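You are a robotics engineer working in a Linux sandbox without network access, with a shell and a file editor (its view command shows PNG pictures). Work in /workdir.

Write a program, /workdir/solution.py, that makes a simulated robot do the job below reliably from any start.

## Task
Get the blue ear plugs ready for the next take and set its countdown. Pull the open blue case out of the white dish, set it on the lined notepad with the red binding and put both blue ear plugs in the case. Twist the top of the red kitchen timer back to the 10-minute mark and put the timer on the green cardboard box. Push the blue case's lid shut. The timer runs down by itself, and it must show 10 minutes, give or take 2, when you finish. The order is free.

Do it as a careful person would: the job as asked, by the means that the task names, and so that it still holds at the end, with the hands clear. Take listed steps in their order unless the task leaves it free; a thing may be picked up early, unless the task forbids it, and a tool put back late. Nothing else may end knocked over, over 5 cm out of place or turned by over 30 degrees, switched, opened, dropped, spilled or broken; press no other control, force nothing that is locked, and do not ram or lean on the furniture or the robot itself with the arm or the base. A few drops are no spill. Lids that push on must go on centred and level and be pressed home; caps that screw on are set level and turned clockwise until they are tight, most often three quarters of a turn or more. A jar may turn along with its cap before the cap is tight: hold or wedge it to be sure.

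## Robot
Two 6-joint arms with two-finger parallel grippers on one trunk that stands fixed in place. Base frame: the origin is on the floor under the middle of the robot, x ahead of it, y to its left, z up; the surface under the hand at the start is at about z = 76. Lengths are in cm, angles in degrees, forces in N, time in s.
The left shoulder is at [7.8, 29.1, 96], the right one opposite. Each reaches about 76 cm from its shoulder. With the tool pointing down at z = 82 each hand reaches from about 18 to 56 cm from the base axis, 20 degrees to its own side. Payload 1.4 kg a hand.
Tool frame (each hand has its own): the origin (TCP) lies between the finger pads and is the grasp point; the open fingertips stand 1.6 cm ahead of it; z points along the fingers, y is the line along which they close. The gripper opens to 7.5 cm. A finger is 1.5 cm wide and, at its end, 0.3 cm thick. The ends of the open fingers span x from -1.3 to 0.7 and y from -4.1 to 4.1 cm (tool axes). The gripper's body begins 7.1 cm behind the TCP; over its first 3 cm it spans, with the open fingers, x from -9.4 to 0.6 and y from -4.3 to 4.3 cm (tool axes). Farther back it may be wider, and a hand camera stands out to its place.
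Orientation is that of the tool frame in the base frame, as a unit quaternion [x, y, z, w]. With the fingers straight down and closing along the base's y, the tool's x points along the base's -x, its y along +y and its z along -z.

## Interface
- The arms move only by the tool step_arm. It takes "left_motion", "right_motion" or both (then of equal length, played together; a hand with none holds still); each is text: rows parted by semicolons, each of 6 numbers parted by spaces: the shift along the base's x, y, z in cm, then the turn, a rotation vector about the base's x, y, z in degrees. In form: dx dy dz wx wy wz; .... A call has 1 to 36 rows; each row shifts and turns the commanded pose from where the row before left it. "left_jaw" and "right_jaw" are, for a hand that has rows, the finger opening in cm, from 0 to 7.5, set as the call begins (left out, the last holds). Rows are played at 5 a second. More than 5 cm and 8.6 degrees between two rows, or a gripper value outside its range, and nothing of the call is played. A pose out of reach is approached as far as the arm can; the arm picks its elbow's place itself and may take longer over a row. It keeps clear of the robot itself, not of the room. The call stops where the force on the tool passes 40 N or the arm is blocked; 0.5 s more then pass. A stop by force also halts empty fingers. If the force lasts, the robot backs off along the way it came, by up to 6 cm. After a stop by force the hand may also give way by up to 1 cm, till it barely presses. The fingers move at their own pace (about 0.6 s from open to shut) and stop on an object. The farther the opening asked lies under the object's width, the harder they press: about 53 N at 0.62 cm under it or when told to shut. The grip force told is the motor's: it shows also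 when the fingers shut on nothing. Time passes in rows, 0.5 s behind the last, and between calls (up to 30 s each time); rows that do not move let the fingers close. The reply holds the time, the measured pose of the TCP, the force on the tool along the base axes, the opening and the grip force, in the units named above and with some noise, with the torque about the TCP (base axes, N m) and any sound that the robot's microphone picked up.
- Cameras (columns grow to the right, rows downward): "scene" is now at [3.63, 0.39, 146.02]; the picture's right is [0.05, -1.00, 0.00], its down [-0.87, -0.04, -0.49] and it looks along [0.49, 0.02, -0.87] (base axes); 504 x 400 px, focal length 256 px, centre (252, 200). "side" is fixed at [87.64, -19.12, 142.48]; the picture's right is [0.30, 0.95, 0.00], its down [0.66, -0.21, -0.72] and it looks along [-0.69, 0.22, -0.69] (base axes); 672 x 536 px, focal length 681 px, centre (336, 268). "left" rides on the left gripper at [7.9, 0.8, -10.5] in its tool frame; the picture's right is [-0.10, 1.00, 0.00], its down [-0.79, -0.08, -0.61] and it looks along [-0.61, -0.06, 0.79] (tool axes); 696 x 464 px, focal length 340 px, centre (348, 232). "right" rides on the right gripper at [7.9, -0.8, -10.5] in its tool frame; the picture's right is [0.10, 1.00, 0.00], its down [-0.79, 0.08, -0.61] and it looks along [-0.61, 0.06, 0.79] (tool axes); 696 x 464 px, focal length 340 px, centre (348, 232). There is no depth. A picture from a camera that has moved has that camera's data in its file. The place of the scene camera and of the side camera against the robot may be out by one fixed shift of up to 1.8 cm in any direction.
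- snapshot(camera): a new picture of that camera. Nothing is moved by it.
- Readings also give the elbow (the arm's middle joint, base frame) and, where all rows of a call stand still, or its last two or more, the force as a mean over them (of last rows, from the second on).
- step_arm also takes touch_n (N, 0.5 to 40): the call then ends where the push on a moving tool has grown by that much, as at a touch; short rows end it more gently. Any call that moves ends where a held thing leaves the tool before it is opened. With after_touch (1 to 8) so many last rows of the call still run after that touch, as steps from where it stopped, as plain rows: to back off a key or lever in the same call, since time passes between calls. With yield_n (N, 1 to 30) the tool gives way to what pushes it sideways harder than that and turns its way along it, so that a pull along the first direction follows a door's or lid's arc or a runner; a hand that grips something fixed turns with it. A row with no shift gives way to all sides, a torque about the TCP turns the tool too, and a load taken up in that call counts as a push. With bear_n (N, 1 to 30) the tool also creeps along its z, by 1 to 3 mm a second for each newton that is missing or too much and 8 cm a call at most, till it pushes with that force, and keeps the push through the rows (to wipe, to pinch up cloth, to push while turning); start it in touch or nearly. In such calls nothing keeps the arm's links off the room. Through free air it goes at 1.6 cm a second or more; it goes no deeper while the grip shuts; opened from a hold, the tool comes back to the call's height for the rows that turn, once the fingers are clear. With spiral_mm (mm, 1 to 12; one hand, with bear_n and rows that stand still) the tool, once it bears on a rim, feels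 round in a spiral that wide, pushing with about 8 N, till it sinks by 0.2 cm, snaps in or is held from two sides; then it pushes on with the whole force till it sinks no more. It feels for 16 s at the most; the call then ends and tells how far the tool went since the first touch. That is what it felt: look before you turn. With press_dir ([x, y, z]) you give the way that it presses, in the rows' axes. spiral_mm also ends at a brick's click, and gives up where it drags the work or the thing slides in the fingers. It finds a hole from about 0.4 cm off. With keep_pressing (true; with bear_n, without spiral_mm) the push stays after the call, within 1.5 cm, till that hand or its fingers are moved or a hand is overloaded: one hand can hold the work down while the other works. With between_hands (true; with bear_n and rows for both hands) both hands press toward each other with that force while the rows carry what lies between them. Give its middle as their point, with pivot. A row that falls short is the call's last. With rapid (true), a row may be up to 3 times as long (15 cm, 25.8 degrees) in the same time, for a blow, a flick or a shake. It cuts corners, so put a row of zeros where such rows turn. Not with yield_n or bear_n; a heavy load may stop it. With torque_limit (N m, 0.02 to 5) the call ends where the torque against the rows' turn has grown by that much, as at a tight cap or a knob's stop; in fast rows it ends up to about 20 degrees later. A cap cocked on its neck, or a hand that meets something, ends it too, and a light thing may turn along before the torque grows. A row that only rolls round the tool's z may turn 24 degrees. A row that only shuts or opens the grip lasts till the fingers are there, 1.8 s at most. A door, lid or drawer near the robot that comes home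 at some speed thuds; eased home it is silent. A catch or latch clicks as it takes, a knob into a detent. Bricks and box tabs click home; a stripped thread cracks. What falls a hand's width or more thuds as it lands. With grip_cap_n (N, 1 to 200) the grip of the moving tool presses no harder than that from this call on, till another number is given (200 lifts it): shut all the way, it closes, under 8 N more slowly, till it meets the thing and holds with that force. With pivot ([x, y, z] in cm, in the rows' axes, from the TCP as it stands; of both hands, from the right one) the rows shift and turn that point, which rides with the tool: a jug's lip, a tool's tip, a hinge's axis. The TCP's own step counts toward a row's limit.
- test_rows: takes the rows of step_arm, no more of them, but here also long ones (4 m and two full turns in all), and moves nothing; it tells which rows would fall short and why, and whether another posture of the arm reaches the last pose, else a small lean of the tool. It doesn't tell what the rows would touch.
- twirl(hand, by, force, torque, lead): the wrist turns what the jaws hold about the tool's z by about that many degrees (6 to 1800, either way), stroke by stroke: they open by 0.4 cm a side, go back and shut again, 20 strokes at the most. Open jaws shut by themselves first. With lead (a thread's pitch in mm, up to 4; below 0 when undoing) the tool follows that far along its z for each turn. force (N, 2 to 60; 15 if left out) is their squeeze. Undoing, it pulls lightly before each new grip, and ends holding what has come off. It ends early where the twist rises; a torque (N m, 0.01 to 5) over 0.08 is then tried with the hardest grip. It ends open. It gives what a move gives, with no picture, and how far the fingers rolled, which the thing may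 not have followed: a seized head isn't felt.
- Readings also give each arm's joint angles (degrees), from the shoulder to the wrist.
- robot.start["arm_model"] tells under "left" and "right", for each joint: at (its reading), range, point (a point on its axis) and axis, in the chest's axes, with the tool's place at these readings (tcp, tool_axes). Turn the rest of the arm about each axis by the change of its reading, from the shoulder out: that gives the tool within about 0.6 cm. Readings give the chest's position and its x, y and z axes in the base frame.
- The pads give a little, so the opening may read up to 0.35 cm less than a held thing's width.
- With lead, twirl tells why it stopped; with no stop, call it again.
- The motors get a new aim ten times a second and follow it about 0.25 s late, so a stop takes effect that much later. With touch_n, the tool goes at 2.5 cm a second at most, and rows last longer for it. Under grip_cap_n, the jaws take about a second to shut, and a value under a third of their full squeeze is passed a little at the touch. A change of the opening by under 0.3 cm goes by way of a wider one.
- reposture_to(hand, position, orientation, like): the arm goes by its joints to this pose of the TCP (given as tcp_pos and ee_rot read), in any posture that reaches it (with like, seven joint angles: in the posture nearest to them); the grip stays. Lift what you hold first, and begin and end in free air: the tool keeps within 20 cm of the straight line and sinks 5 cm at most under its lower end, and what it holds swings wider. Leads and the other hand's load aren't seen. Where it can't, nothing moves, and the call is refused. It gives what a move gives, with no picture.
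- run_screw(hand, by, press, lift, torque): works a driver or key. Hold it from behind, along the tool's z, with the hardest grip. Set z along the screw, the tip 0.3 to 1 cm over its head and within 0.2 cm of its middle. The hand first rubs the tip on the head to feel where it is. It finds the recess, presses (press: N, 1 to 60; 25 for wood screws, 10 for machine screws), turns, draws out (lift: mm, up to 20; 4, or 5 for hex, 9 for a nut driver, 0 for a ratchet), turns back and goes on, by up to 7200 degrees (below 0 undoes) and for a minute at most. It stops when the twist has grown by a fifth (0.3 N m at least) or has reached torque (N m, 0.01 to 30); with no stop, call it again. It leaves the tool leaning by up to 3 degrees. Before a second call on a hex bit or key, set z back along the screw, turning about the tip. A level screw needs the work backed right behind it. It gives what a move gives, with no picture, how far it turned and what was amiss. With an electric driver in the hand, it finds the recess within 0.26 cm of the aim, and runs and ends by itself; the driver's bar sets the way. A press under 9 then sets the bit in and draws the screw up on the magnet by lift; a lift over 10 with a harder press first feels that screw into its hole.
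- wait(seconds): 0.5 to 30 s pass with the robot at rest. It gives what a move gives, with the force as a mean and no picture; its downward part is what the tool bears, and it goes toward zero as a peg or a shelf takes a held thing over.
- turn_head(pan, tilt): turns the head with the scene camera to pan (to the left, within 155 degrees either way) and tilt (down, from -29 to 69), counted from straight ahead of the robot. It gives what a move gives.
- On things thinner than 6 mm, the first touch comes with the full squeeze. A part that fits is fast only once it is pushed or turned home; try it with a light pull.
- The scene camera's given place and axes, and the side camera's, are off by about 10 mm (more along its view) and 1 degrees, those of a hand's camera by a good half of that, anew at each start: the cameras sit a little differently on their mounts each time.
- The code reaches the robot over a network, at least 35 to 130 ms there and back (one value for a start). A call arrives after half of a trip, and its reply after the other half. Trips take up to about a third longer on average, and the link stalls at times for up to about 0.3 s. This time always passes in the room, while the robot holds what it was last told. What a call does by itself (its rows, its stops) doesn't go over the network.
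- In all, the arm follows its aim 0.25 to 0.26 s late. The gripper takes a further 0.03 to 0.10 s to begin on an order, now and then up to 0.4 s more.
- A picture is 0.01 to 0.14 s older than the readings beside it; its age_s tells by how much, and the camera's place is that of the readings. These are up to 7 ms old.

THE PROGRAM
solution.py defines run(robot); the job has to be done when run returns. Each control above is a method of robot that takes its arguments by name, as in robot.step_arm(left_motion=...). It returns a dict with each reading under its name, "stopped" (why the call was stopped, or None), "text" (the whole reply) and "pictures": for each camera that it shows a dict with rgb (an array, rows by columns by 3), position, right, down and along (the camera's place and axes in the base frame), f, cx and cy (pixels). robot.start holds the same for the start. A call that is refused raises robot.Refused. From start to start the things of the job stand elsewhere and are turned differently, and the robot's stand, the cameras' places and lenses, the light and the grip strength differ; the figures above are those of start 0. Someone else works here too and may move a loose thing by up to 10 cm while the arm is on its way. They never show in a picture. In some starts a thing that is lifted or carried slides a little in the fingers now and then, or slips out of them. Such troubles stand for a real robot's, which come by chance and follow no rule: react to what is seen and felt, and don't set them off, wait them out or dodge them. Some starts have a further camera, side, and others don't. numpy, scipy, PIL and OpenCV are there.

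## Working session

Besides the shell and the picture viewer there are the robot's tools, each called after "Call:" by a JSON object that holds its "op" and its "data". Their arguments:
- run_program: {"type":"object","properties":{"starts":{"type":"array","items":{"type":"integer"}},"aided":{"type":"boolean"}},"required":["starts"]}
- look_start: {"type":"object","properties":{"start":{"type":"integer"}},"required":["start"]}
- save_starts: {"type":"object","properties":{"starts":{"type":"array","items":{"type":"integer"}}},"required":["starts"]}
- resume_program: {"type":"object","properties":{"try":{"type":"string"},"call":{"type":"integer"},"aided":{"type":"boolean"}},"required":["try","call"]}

Start 0 reads:
time: 0.0
left_tcp_pos: [29.28, 16.17, 97.67]
left_ee_rot: [0.002, 1.0, 0.001, 0.003]
left_force: [0.6, 0.8, 0.6]
left_wrist_torque: [-0.02, 0.03, 0.0]
left_finger_gap: 7.51
left_grip_force: 0.1
left_joint angles: [26.7, 7.9, 0.0, 96.8, 75.0, 90.2, 26.5]
left_elbow: [11.01, 27.51, 122.1]
right_tcp_pos: [29.32, -15.71, 102.26]
right_ee_rot: [-0.002, 1.0, 0.005, 0.001]
right_force: [-0.1, -1.1, 0.1]
right_wrist_torque: [0.03, 0.04, -0.01]
right_finger_gap: 7.51
right_grip_force: 0.0
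right_joint angles: [27.0, 9.2, 0.0, 85.0, 85.6, 89.5, 26.8]
right_elbow: [11.48, -27.21, 122.09]
chest position: [0.0, 0.01, 95.99]
chest axes: [[1.0, -0.0002, 0.0], [0.0002, 1.0, 0.0], [0.0, 0.0, 1.0]]
head pan, tilt: [2.7, 60.5]
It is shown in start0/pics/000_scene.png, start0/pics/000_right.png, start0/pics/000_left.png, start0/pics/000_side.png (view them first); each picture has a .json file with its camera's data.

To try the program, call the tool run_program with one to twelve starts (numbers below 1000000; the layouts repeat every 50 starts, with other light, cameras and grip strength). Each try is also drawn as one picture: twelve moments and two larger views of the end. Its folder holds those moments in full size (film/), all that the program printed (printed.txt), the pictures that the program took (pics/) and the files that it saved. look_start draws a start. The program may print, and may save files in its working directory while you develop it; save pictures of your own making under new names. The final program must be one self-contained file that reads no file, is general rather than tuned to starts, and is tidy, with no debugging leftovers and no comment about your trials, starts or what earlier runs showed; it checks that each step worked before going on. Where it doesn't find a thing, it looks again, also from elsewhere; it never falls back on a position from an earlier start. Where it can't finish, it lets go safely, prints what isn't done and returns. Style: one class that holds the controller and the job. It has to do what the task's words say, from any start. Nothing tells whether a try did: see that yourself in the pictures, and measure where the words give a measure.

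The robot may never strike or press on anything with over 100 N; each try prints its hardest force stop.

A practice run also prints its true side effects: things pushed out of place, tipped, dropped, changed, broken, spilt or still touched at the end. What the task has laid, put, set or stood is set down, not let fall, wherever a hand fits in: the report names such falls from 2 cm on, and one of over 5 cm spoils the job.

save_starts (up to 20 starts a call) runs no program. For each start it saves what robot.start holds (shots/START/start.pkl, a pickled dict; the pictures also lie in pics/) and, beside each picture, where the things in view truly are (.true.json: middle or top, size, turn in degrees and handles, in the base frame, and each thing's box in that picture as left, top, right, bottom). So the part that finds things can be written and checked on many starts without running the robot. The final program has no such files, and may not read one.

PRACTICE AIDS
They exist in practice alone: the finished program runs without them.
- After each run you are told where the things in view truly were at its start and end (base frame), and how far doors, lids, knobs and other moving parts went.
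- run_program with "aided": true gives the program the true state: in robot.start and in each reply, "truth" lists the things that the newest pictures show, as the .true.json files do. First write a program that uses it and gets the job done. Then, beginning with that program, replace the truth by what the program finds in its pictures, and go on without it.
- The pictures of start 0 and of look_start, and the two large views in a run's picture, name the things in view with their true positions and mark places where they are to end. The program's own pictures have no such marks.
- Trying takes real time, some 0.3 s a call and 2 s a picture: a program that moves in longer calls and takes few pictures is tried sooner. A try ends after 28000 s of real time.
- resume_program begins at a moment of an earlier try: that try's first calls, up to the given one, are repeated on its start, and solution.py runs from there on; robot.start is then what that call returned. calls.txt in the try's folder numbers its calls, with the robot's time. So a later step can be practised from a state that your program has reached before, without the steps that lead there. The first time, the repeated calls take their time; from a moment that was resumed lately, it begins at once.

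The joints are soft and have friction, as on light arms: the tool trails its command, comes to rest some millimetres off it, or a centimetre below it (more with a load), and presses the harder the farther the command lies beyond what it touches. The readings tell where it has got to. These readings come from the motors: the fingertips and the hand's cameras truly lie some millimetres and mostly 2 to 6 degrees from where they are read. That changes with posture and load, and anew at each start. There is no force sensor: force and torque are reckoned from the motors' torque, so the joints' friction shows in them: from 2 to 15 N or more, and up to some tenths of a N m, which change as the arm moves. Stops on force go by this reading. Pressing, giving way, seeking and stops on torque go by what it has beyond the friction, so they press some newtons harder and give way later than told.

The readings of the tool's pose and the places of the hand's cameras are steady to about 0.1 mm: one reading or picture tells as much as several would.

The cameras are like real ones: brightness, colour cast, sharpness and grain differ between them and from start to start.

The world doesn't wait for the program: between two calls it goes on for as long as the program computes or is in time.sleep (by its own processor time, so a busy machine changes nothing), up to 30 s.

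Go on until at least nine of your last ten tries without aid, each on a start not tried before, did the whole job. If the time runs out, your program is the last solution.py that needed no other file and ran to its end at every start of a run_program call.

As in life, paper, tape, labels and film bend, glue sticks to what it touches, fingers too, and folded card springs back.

```bash
cd /workdir; ls -laR . | head -50; cat start0/pics/*.json; nproc; free -g; python3 -V
```

```text
.:
total 16
drwxr-xr-x  4 agent agent 4096 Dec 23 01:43 .
drwxr-xr-x 22 root  root  4096 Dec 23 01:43 ..
drwxr-xr-x  2 agent agent 4096 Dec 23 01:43 pics
drwxr-xr-x  3 agent agent 4096 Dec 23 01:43 start0

./pics:
total 8
drwxr-xr-x 2 agent agent 4096 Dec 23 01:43 .
drwxr-xr-x 4 agent agent 4096 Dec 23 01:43 ..

./start0:
total 12
drwxr-xr-x 3 agent agent 4096 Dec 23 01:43 .
drwxr-xr-x 4 agent agent 4096 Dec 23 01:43 ..
drwxr-xr-x 2 agent agent 4096 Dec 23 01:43 pics

./start0/pics:
total 1584
drwxr-xr-x 2 agent agent   4096 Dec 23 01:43 .
drwxr-xr-x 3 agent agent   4096 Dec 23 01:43 ..
-rw-r--r-- 1 agent agent    195 Jan  1  1970 000_left.json
-rw-r--r-- 1 agent agent 381856 Jan  1  1970 000_left.png
-rw-r--r-- 1 agent agent    195 Jan  1  1970 000_right.json
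-rw-r--r-- 1 agent agent 479331 Jan  1  1970 000_right.png
-rw-r--r-- 1 agent agent    194 Jan  1  1970 000_scene.json
-rw-r--r-- 1 agent agent 267762 Jan  1  1970 000_scene.png
-rw-r--r-- 1 agent agent    193 Jan  1  1970 000_side.json
-rw-r--r-- 1 agent agent 456562 Jan  1  1970 000_side.png
{"position": [21.32, 16.99, 108.14], "right": [0.1001, 0.995, 0.0033], "down": [0.7841, -0.0809, 0.6153], "along": [0.6125, -0.059, -0.7883], "f": 340.5, "cx": 348.0, "cy": 232.0, "age_s": 0.031}{"position": [21.47, -16.59, 112.69], "right": [-0.1023, 0.9947, 0.0103], "down": [0.7864, 0.0746, 0.6131], "along": [0.6091, 0.0708, -0.79], "f": 340.5, "cx": 348.0, "cy": 232.0, "age_s": 0.037}{"position": [3.63, 0.39, 146.02], "right": [0.0475, -0.9989, 0.0], "down": [-0.8693, -0.0414, -0.4925], "along": [0.4919, 0.0234, -0.8703], "f": 256.3, "cx": 252.0, "cy": 200.0, "age_s": 0.055}{"position": [87.64, -19.12, 142.48], "right": [0.3007, 0.9537, 0.0], "down": [0.657, -0.2071, -0.7249], "along": [-0.6914, 0.218, -0.6888], "f": 681.4, "cx": 336.0, "cy": 268.0, "age_s": 0.03}2
               total        used        free      shared  buff/cache   available
Mem:               3           0           3           0           0           3
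Swap:              0           0           0
Python 3.13.15
```

View /workdir/start0/pics/000_scene.png

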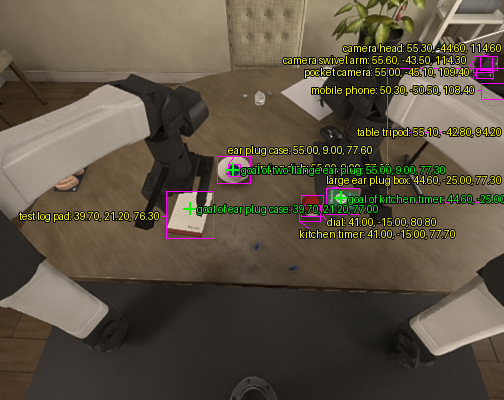

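View /workdir/start0/pics/000_right.png

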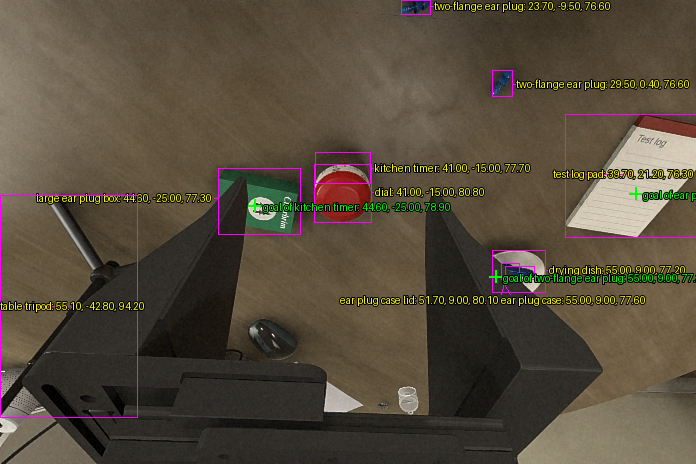

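View /workdir/start0/pics/000_left.png

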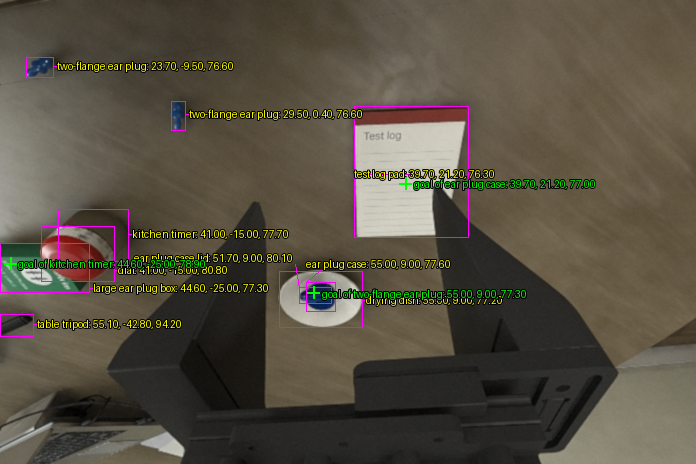

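View /workdir/start0/pics/000_side.png

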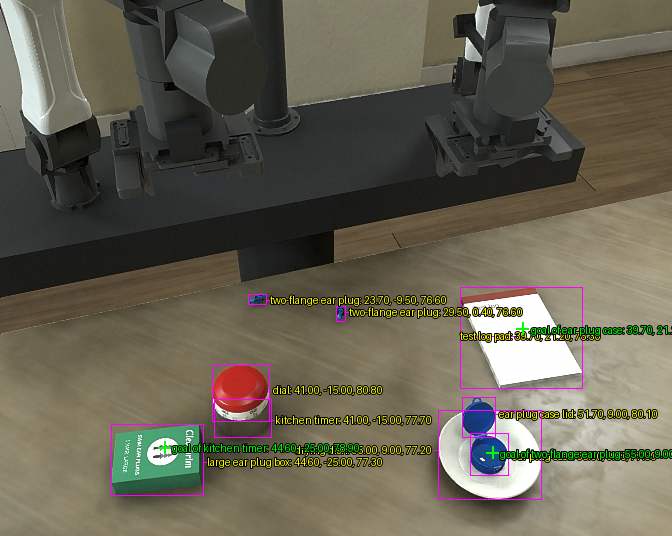

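Call:
{"op": "save_starts", "data": {"starts": [0,1,2,3,4,5,6,7,8,9,10,11,12,13,14,15,16,17,18,19]}}

```text
shots/0: start.pkl, pics/000_scene.true.json, pics/000_right.true.json, pics/000_left.true.json, pics/000_side.true.json
shots/1: start.pkl, pics/000_scene.true.json, pics/000_right.true.json, pics/000_left.true.json, pics/000_side.true.json
shots/2: start.pkl, pics/000_scene.true.json, pics/000_right.true.json, pics/000_left.true.json, pics/000_side.true.json
shots/3: start.pkl, pics/000_scene.true.json, pics/000_right.true.json, pics/000_left.true.json, pics/000_side.true.json
shots/4: start.pkl, pics/000_scene.true.json, pics/000_right.true.json, pics/000_left.true.json, pics/000_side.true.json
shots/5: start.pkl, pics/000_scene.true.json, pics/000_right.true.json, pics/000_left.true.json, pics/000_side.true.json
shots/6: start.pkl, pics/000_scene.true.json, pics/000_right.true.json, pics/000_left.true.json, pics/000_side.true.json
shots/7: start.pkl, pics/000_scene.true.json, pics/000_right.true.json, pics/000_left.true.json, pics/000_side.true.json
shots/8: start.pkl, pics/000_scene.true.json, pics/000_right.true.json, pics/000_left.true.json, pics/000_side.true.json
shots/9: start.pkl, pics/000_scene.true.json, pics/000_right.true.json, pics/000_left.true.json, pics/000_side.true.json
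shots/10: start.pkl, pics/000_scene.true.json, pics/000_right.true.json, pics/000_left.true.json, pics/000_side.true.json
shots/11: start.pkl, pics/000_scene.true.json, pics/000_right.true.json, pics/000_left.true.json, pics/000_side.true.json
shots/12: start.pkl, pics/000_scene.true.json, pics/000_right.true.json, pics/000_left.true.json, pics/000_side.true.json
shots/13: start.pkl, pics/000_scene.true.json, pics/000_right.true.json, pics/000_left.true.json, pics/000_side.true.json
shots/14: start.pkl, pics/000_scene.true.json, pics/000_right.true.json, pics/000_left.true.json, pics/000_side.true.json
shots/15: start.pkl, pics/000_scene.true.json, pics/000_right.true.json, pics/000_left.true.json, pics/000_side.true.json
shots/16: start.pkl, pics/000_scene.true.json, pics/000_right.true.json, pics/000_left.true.json, pics/000_side.true.json
shots/17: start.pkl, pics/000_scene.true.json, pics/000_right.true.json, pics/000_left.true.json, pics/000_side.true.json
shots/18: start.pkl, pics/000_scene.true.json, pics/000_right.true.json, pics/000_left.true.json, pics/000_side.true.json
shots/19: start.pkl, pics/000_scene.true.json, pics/000_right.true.json, pics/000_left.true.json, pics/000_side.true.json
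```

```bash
cd /workdir; ls shots/0 shots/0/pics; cat shots/0/pics/000_side.true.json; echo; cat shots/0/pics/000_scene.true.json; echo; python3 -c "
import pickle
d=pickle.load(open('shots/0/start.pkl','rb'))
for k,v in d.items():
    if k=='pictures':
        for c,p in v.items(): print(c,{a:(b if a!='rgb' else b.shape) for a,b in p.items()})
    else: print(k,repr(v))
"; pip list 2>/dev/null
```

```text
shots/0:
pics
start.pkl

shots/0/pics:
000_left.json
000_left.png
000_left.true.json
000_right.json
000_right.png
000_right.true.json
000_scene.json
000_scene.png
000_scene.true.json
000_side.json
000_side.png
000_side.true.json
{"time_s": 0.0, "things": [{"name": "ear plug case", "centre": [55.0, 9.0, 77.6], "size": [3.9, 3.9, 1.6], "yaw": -90.0, "tilt": 0, "foot_top_z": [76.8, 78.4], "box": [470, 433, 508, 475]}, {"name": "test log pad", "centre": [39.7, 21.2, 76.3], "size": [10.5, 14.8, 0.7], "yaw": 83.0, "tilt": 0, "foot_top_z": [76.0, 76.7], "box": [460, 287, 582, 388]}, {"name": "two-flange ear plug", "centre": [29.5, 0.4, 76.6], "size": [2.6, 1.1, 1.2], "yaw": 156.0, "tilt": 7, "foot_top_z": [75.8, 77.3], "box": [336, 306, 345, 321]}, {"name": "two-flange ear plug", "centre": [23.7, -9.5, 76.6], "size": [2.6, 1.1, 1.2], "yaw": 108.0, "tilt": 7, "foot_top_z": [75.8, 77.3], "box": [248, 294, 266, 304]}, {"name": "dial", "centre": [41.0, -15.0, 80.8], "moves": "turns", "axis": [0.0, 0.0, -1.0], "pivot": [41.0, -15.0, 79.9], "now": 104.2, "shut_open": [0.0, 355.0], "box": [212, 365, 269, 421]}, {"name": "kitchen timer", "centre": [41.0, -15.0, 77.7], "size": [6.2, 6.2, 3.4], "yaw": -90.0, "tilt": 0, "foot_top_z": [76.0, 79.4], "box": [214, 399, 271, 437]}, {"name": "large ear plug box", "centre": [44.6, -25.0, 77.3], "size": [6.0, 9.0, 2.6], "yaw": -10.0, "tilt":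 0, "foot_top_z": [76.0, 78.6], "box": [111, 424, 203, 495]}, {"name": "ear plug case lid", "centre": [51.7, 9.0, 80.1], "handles": [[50.7, 9.0, 82.1]], "moves": "turns", "axis": [0.0, -1.0, 0.0], "pivot": [53.0, 9.0, 78.4], "now": 120.0, "shut_open": [0.0, 170.0], "box": [462, 397, 495, 437]}, {"name": "drying dish", "centre": [55.0, 9.0, 77.2], "size": [11.0, 11.0, 2.4], "yaw": -90.0, "tilt": 0, "foot_top_z": [76.0, 78.4], "box": [438, 410, 541, 499]}, {"name": "table tripod", "centre": [55.1, -42.8, 94.2], "size": [16.5, 19.1, 36.7], "yaw": -90.0, "tilt": 0, "foot_top_z": [75.9, 112.6]}, {"name": "pocket camera", "centre": [55.0, -45.1, 109.4], "size": [2.5, 2.0, 8.0], "yaw": -112.0, "tilt": 0, "foot_top_z": [105.4, 113.5]}, {"name": "camera swivel arm", "centre": [55.6, -43.5, 114.3], "handles": [[55.9, -42.9, 114.6]], "moves": "turns", "axis": [0.0, 0.0, 1.0], "pivot": [55.0, -45.1, 113.1], "now": -0.0, "shut_open": [-90.0, 90.0]}, {"name": "camera head", "centre": [55.3, -44.6, 114.6], "moves": "turns", "axis": [-0.37, -0.93, 0.0], "pivot": [55.0, -45.1, 114.6], "now": -0.0, "shut_open": [-45.0, 45.0]}, {"name": "mobile phone", "centre": [50.3, -50.5, 108.4], "size": [13.8, 6.7, 0.8], "yaw": -112.0, "tilt": 90, "foot_top_z": [104.6, 112.1]}]}
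{"time_s": 0.0, "things": [{"name": "ear plug case", "centre": [55.0, 9.0, 77.6], "size": [3.9, 3.9, 1.6], "yaw": -90.0, "tilt": 0, "foot_top_z": [76.8, 78.4], "box": [228, 164, 240, 176]}, {"name": "test log pad", "centre": [39.7, 21.2, 76.3], "size": [10.5, 14.8, 0.7], "yaw": 83.0, "tilt": 0, "foot_top_z": [76.0, 76.7], "box": [166, 191, 213, 238]}, {"name": "two-flange ear plug", "centre": [29.5, 0.4, 76.6], "size": [2.6, 1.1, 1.2], "yaw": 156.0, "tilt": 7, "foot_top_z": [75.8, 77.3]}, {"name": "two-flange ear plug", "centre": [23.7, -9.5, 76.6], "size": [2.6, 1.1, 1.2], "yaw": 108.0, "tilt": 7, "foot_top_z": [75.8, 77.3]}, {"name": "dial", "centre": [41.0, -15.0, 80.8], "moves": "turns", "axis": [0.0, 0.0, -1.0], "pivot": [41.0, -15.0, 79.9], "now": 104.2, "shut_open": [0.0, 355.0], "box": [301, 195, 323, 216]}, {"name": "kitchen timer", "centre": [41.0, -15.0, 77.7], "size": [6.2, 6.2, 3.4], "yaw": -90.0, "tilt": 0, "foot_top_z": [76.0, 79.4], "box": [299, 205, 320, 221]}, {"name": "large ear plug box", "centre": [44.6, -25.0, 77.3], "size": [6.0, 9.0, 2.6], "yaw": -10.0, "tilt": 0, "foot_top_z": [76.0, 78.6], "box": [326, 188, 359, 214]}, {"name": "ear plug case lid", "centre": [51.7, 9.0, 80.1], "handles": [[50.7, 9.0, 82.1]], "moves": "turns", "axis": [0.0, -1.0, 0.0], "pivot": [53.0, 9.0, 78.4], "now": 120.0, "shut_open": [0.0, 170.0]}, {"name": "drying dish", "centre": [55.0, 9.0, 77.2], "size": [11.0, 11.0, 2.4], "yaw": -90.0, "tilt": 0, "foot_top_z": [76.0, 78.4], "box": [217, 156, 250, 183]}, {"name": "table tripod", "centre": [55.1, -42.8, 94.2], "size": [16.5, 19.1, 36.7], "yaw": -90.0, "tilt": 0, "foot_top_z": [75.9, 112.6], "box": [387, 68, 504, 202]}, {"name": "pocket camera", "centre": [55.0, -45.1, 109.4], "size": [2.5, 2.0, 8.0], "yaw": -112.0, "tilt":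 0, "foot_top_z": [105.4, 113.5], "box": [476, 69, 493, 78]}, {"name": "camera swivel arm", "centre": [55.6, -43.5, 114.3], "handles": [[55.9, -42.9, 114.6]], "moves": "turns", "axis": [0.0, 0.0, 1.0], "pivot": [55.0, -45.1, 113.1], "now": -0.0, "shut_open": [-90.0, 90.0], "box": [473, 56, 492, 72]}, {"name": "camera head", "centre": [55.3, -44.6, 114.6], "moves": "turns", "axis": [-0.37, -0.93, 0.0], "pivot": [55.0, -45.1, 114.6], "now": -0.0, "shut_open": [-45.0, 45.0], "box": [480, 56, 497, 70]}, {"name": "mobile phone", "centre": [50.3, -50.5, 108.4], "size": [13.8, 6.7, 0.8], "yaw": -112.0, "tilt": 90, "foot_top_z": [104.6, 112.1], "box": [481, 83, 504, 99]}]}
stopped None
text 'time: 0.0\nleft_tcp_pos: [29.28, 16.17, 97.67]\nleft_ee_rot: [0.002, 1.0, 0.001, 0.003]\nleft_force: [0.6, 0.8, 0.6]\nleft_wrist_torque: [-0.02, 0.03, 0.0]\nleft_finger_gap: 7.51\nleft_grip_force: 0.1\nleft_joint angles: [26.7, 7.9, 0.0, 96.8, 75.0, 90.2, 26.5]\nleft_elbow: [11.01, 27.51, 122.1]\nright_tcp_pos: [29.32, -15.71, 102.26]\nright_ee_rot: [-0.002, 1.0, 0.005, 0.001]\nright_force: [-0.1, -1.1, 0.1]\nright_wrist_torque: [0.03, 0.04, -0.01]\nright_finger_gap: 7.51\nright_grip_force: 0.0\nright_joint angles: [27.0, 9.2, 0.0, 85.0, 85.6, 89.5, 26.8]\nright_elbow: [11.48, -27.21, 122.09]\nchest position: [0.0, 0.01, 95.99]\nchest axes: [[1.0, -0.0002, 0.0], [0.0002, 1.0, 0.0], [0.0, 0.0, 1.0]]\nhead pan, tilt: [2.7, 60.5]'
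time 0.0
left_tcp_pos [29.28, 16.17, 97.67]
left_ee_rot [0.002, 1.0, 0.001, 0.003]
left_force [0.6, 0.8, 0.6]
left_wrist_torque [-0.02, 0.03, 0.0]
left_finger_gap 7.51
left_grip_force 0.1
left_joint angles [26.7, 7.9, 0.0, 96.8, 75.0, 90.2, 26.5]
left_elbow [11.01, 27.51, 122.1]
right_tcp_pos [29.32, -15.71, 102.26]
right_ee_rot [-0.002, 1.0, 0.005, 0.001]
right_force [-0.1, -1.1, 0.1]
right_wrist_torque [0.03, 0.04, -0.01]
right_finger_gap 7.51
right_grip_force 0.0
right_joint angles [27.0, 9.2, 0.0, 85.0, 85.6, 89.5, 26.8]
right_elbow [11.48, -27.21, 122.09]
chest position [0.0, 0.01, 95.99]
chest axes [[1.0, -0.0002, 0.0], [0.0002, 1.0, 0.0], [0.0, 0.0, 1.0]]
head pan, tilt [2.7, 60.5]
scene {'position': array([  3.63,   0.39, 146.02]), 'right': array([ 0.0475, -0.9989,  0.    ]), 'down': array([-0.8693, -0.0414, -0.4925]), 'along': array([ 0.4919,  0.0234, -0.8703]), 'f': 256.3, 'cx': 252.0, 'cy': 200.0, 'age_s': 0.055, 'rgb': (400, 504, 3)}
right {'position': array([ 21.47, -16.59, 112.69]), 'right': array([-0.1023,  0.9947,  0.0103]), 'down': array([0.7864, 0.0746, 0.6131]), 'along': array([ 0.6091,  0.0708, -0.79  ]), 'f': 340.5, 'cx': 348.0, 'cy': 232.0, 'age_s': 0.037, 'rgb': (464, 696, 3)}
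left {'position': array([ 21.32,  16.99, 108.14]), 'right': array([0.1001, 0.995 , 0.0033]), 'down': array([ 0.7841, -0.0809,  0.6153]), 'along': array([ 0.6125, -0.059 , -0.7883]), 'f': 340.5, 'cx': 348.0, 'cy': 232.0, 'age_s': 0.031, 'rgb': (464, 696, 3)}
side {'position': array([ 87.64, -19.12, 142.48]), 'right': array([0.3007, 0.9537, 0.    ]), 'down': array([ 0.657 , -0.2071, -0.7249]), 'along': array([-0.6914,  0.218 , -0.6888]), 'f': 681.4, 'cx': 336.0, 'cy': 268.0, 'age_s': 0.03, 'rgb': (536, 672, 3)}
arm_model {'left': {'at': [26.69, 7.91, 0.0, 96.84, 75.05, 90.23, 26.52], 'range': [[-148.0, 173.0], [-88.0, 118.0], [0.0, 0.0], [2.0, 175.0], [-88.0, 88.0], [2.0, 178.0], [-118.0, 118.0]], 'point': [[6.0, 30.0, -4.09], [7.79, 29.1, 0.0], [7.79, 29.1, 0.0], [11.03, 27.47, 26.15], [33.56, 16.14, 25.71], [37.12, 14.35, 18.33], [33.61, 16.13, 14.78]], 'axis': [[0.0, 0.0, -1.0], [0.4492, 0.8934, 0.0], [0.0, 0.0, 0.0], [0.4492, 0.8934, 0.0], [0.4492, 0.8934, 0.0], [0.8934, -0.4492, 0.0036], [-0.0051, -0.002, 1.0]], 'slides': [False, False, False, False, False, False, False], 'tcp': [29.27, 16.17, 1.66], 'tool_axes': [[-1.0, 0.0031, -0.0051], [0.0031, 1.0, 0.002], [0.0051, 0.002, -1.0]]}, 'right': {'at': [27.04, 9.18, 0.0, 84.96, 85.56, 89.52, 26.81], 'range': [[-148.0, 173.0], [-88.0, 118.0], [0.0, 0.0], [2.0, 175.0], [-88.0, 88.0], [2.0, 178.0], [-118.0, 118.0]], 'point': [[6.0, -30.0, -4.09], [7.78, -29.09, 0.0], [7.78, -29.09, 0.0], [11.53, -27.17, 26.06], [33.68, -15.87, 30.28], [37.24, -14.05, 22.9], [33.72, -15.82, 19.35]], 'axis': [[0.0, 0.0, 1.0], [-0.4547, 0.8907, 0.0], [0.0, 0.0, 0.0], [-0.4547, 0.8907, 0.0], [-0.4547, 0.8907, 0.0], [-0.8906, -0.4547, -0.0053], [0.0009, 0.0099, -1.0]], 'slides': [False, False, False, False, False, False, False], 'tcp': [29.33,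 -15.7, 6.25], 'tool_axes': [[-1.0, -0.0041, -0.001], [-0.0041, 0.9999, 0.0099], [0.0009, 0.0099, -1.0]]}}
```

Call:
{"op": "save_starts", "data": {"starts": [20,21,22,23,24,25,26,27,28,29,30,31,32,33,34,35,36,37,38,39]}}

```text
shots/20: start.pkl, pics/000_scene.true.json, pics/000_right.true.json, pics/000_left.true.json, pics/000_side.true.json
shots/21: start.pkl, pics/000_scene.true.json, pics/000_right.true.json, pics/000_left.true.json, pics/000_side.true.json
shots/22: start.pkl, pics/000_scene.true.json, pics/000_right.true.json, pics/000_left.true.json, pics/000_side.true.json
shots/23: start.pkl, pics/000_scene.true.json, pics/000_right.true.json, pics/000_left.true.json, pics/000_side.true.json
shots/24: start.pkl, pics/000_scene.true.json, pics/000_right.true.json, pics/000_left.true.json, pics/000_side.true.json
shots/25: start.pkl, pics/000_scene.true.json, pics/000_right.true.json, pics/000_left.true.json, pics/000_side.true.json
shots/26: start.pkl, pics/000_scene.true.json, pics/000_right.true.json, pics/000_left.true.json, pics/000_side.true.json
shots/27: start.pkl, pics/000_scene.true.json, pics/000_right.true.json, pics/000_left.true.json, pics/000_side.true.json
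shots/28: start.pkl, pics/000_scene.true.json, pics/000_right.true.json, pics/000_left.true.json, pics/000_side.true.json
shots/29: start.pkl, pics/000_scene.true.json, pics/000_right.true.json, pics/000_left.true.json, pics/000_side.true.json
shots/30: start.pkl, pics/000_scene.true.json, pics/000_right.true.json, pics/000_left.true.json, pics/000_side.true.json
shots/31: start.pkl, pics/000_scene.true.json, pics/000_right.true.json, pics/000_left.true.json, pics/000_side.true.json
shots/32: start.pkl, pics/000_scene.true.json, pics/000_right.true.json, pics/000_left.true.json, pics/000_side.true.json
shots/33: start.pkl, pics/000_scene.true.json, pics/000_right.true.json, pics/000_left.true.json, pics/000_side.true.json
shots/34: start.pkl, pics/000_scene.true.json, pics/000_right.true.json, pics/000_left.true.json, pics/000_side.true.json
shots/35: start.pkl, pics/000_scene.true.json, pics/000_right.true.json, pics/000_left.true.json, pics/000_side.true.json
shots/36: start.pkl, pics/000_scene.true.json, pics/000_right.true.json, pics/000_left.true.json, pics/000_side.true.json
shots/37: start.pkl, pics/000_scene.true.json, pics/000_right.true.json, pics/000_left.true.json, pics/000_side.true.json
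shots/38: start.pkl, pics/000_scene.true.json, pics/000_right.true.json, pics/000_left.true.json, pics/000_side.true.json
shots/39: start.pkl, pics/000_scene.true.json, pics/000_right.true.json, pics/000_left.true.json, pics/000_side.true.json
```

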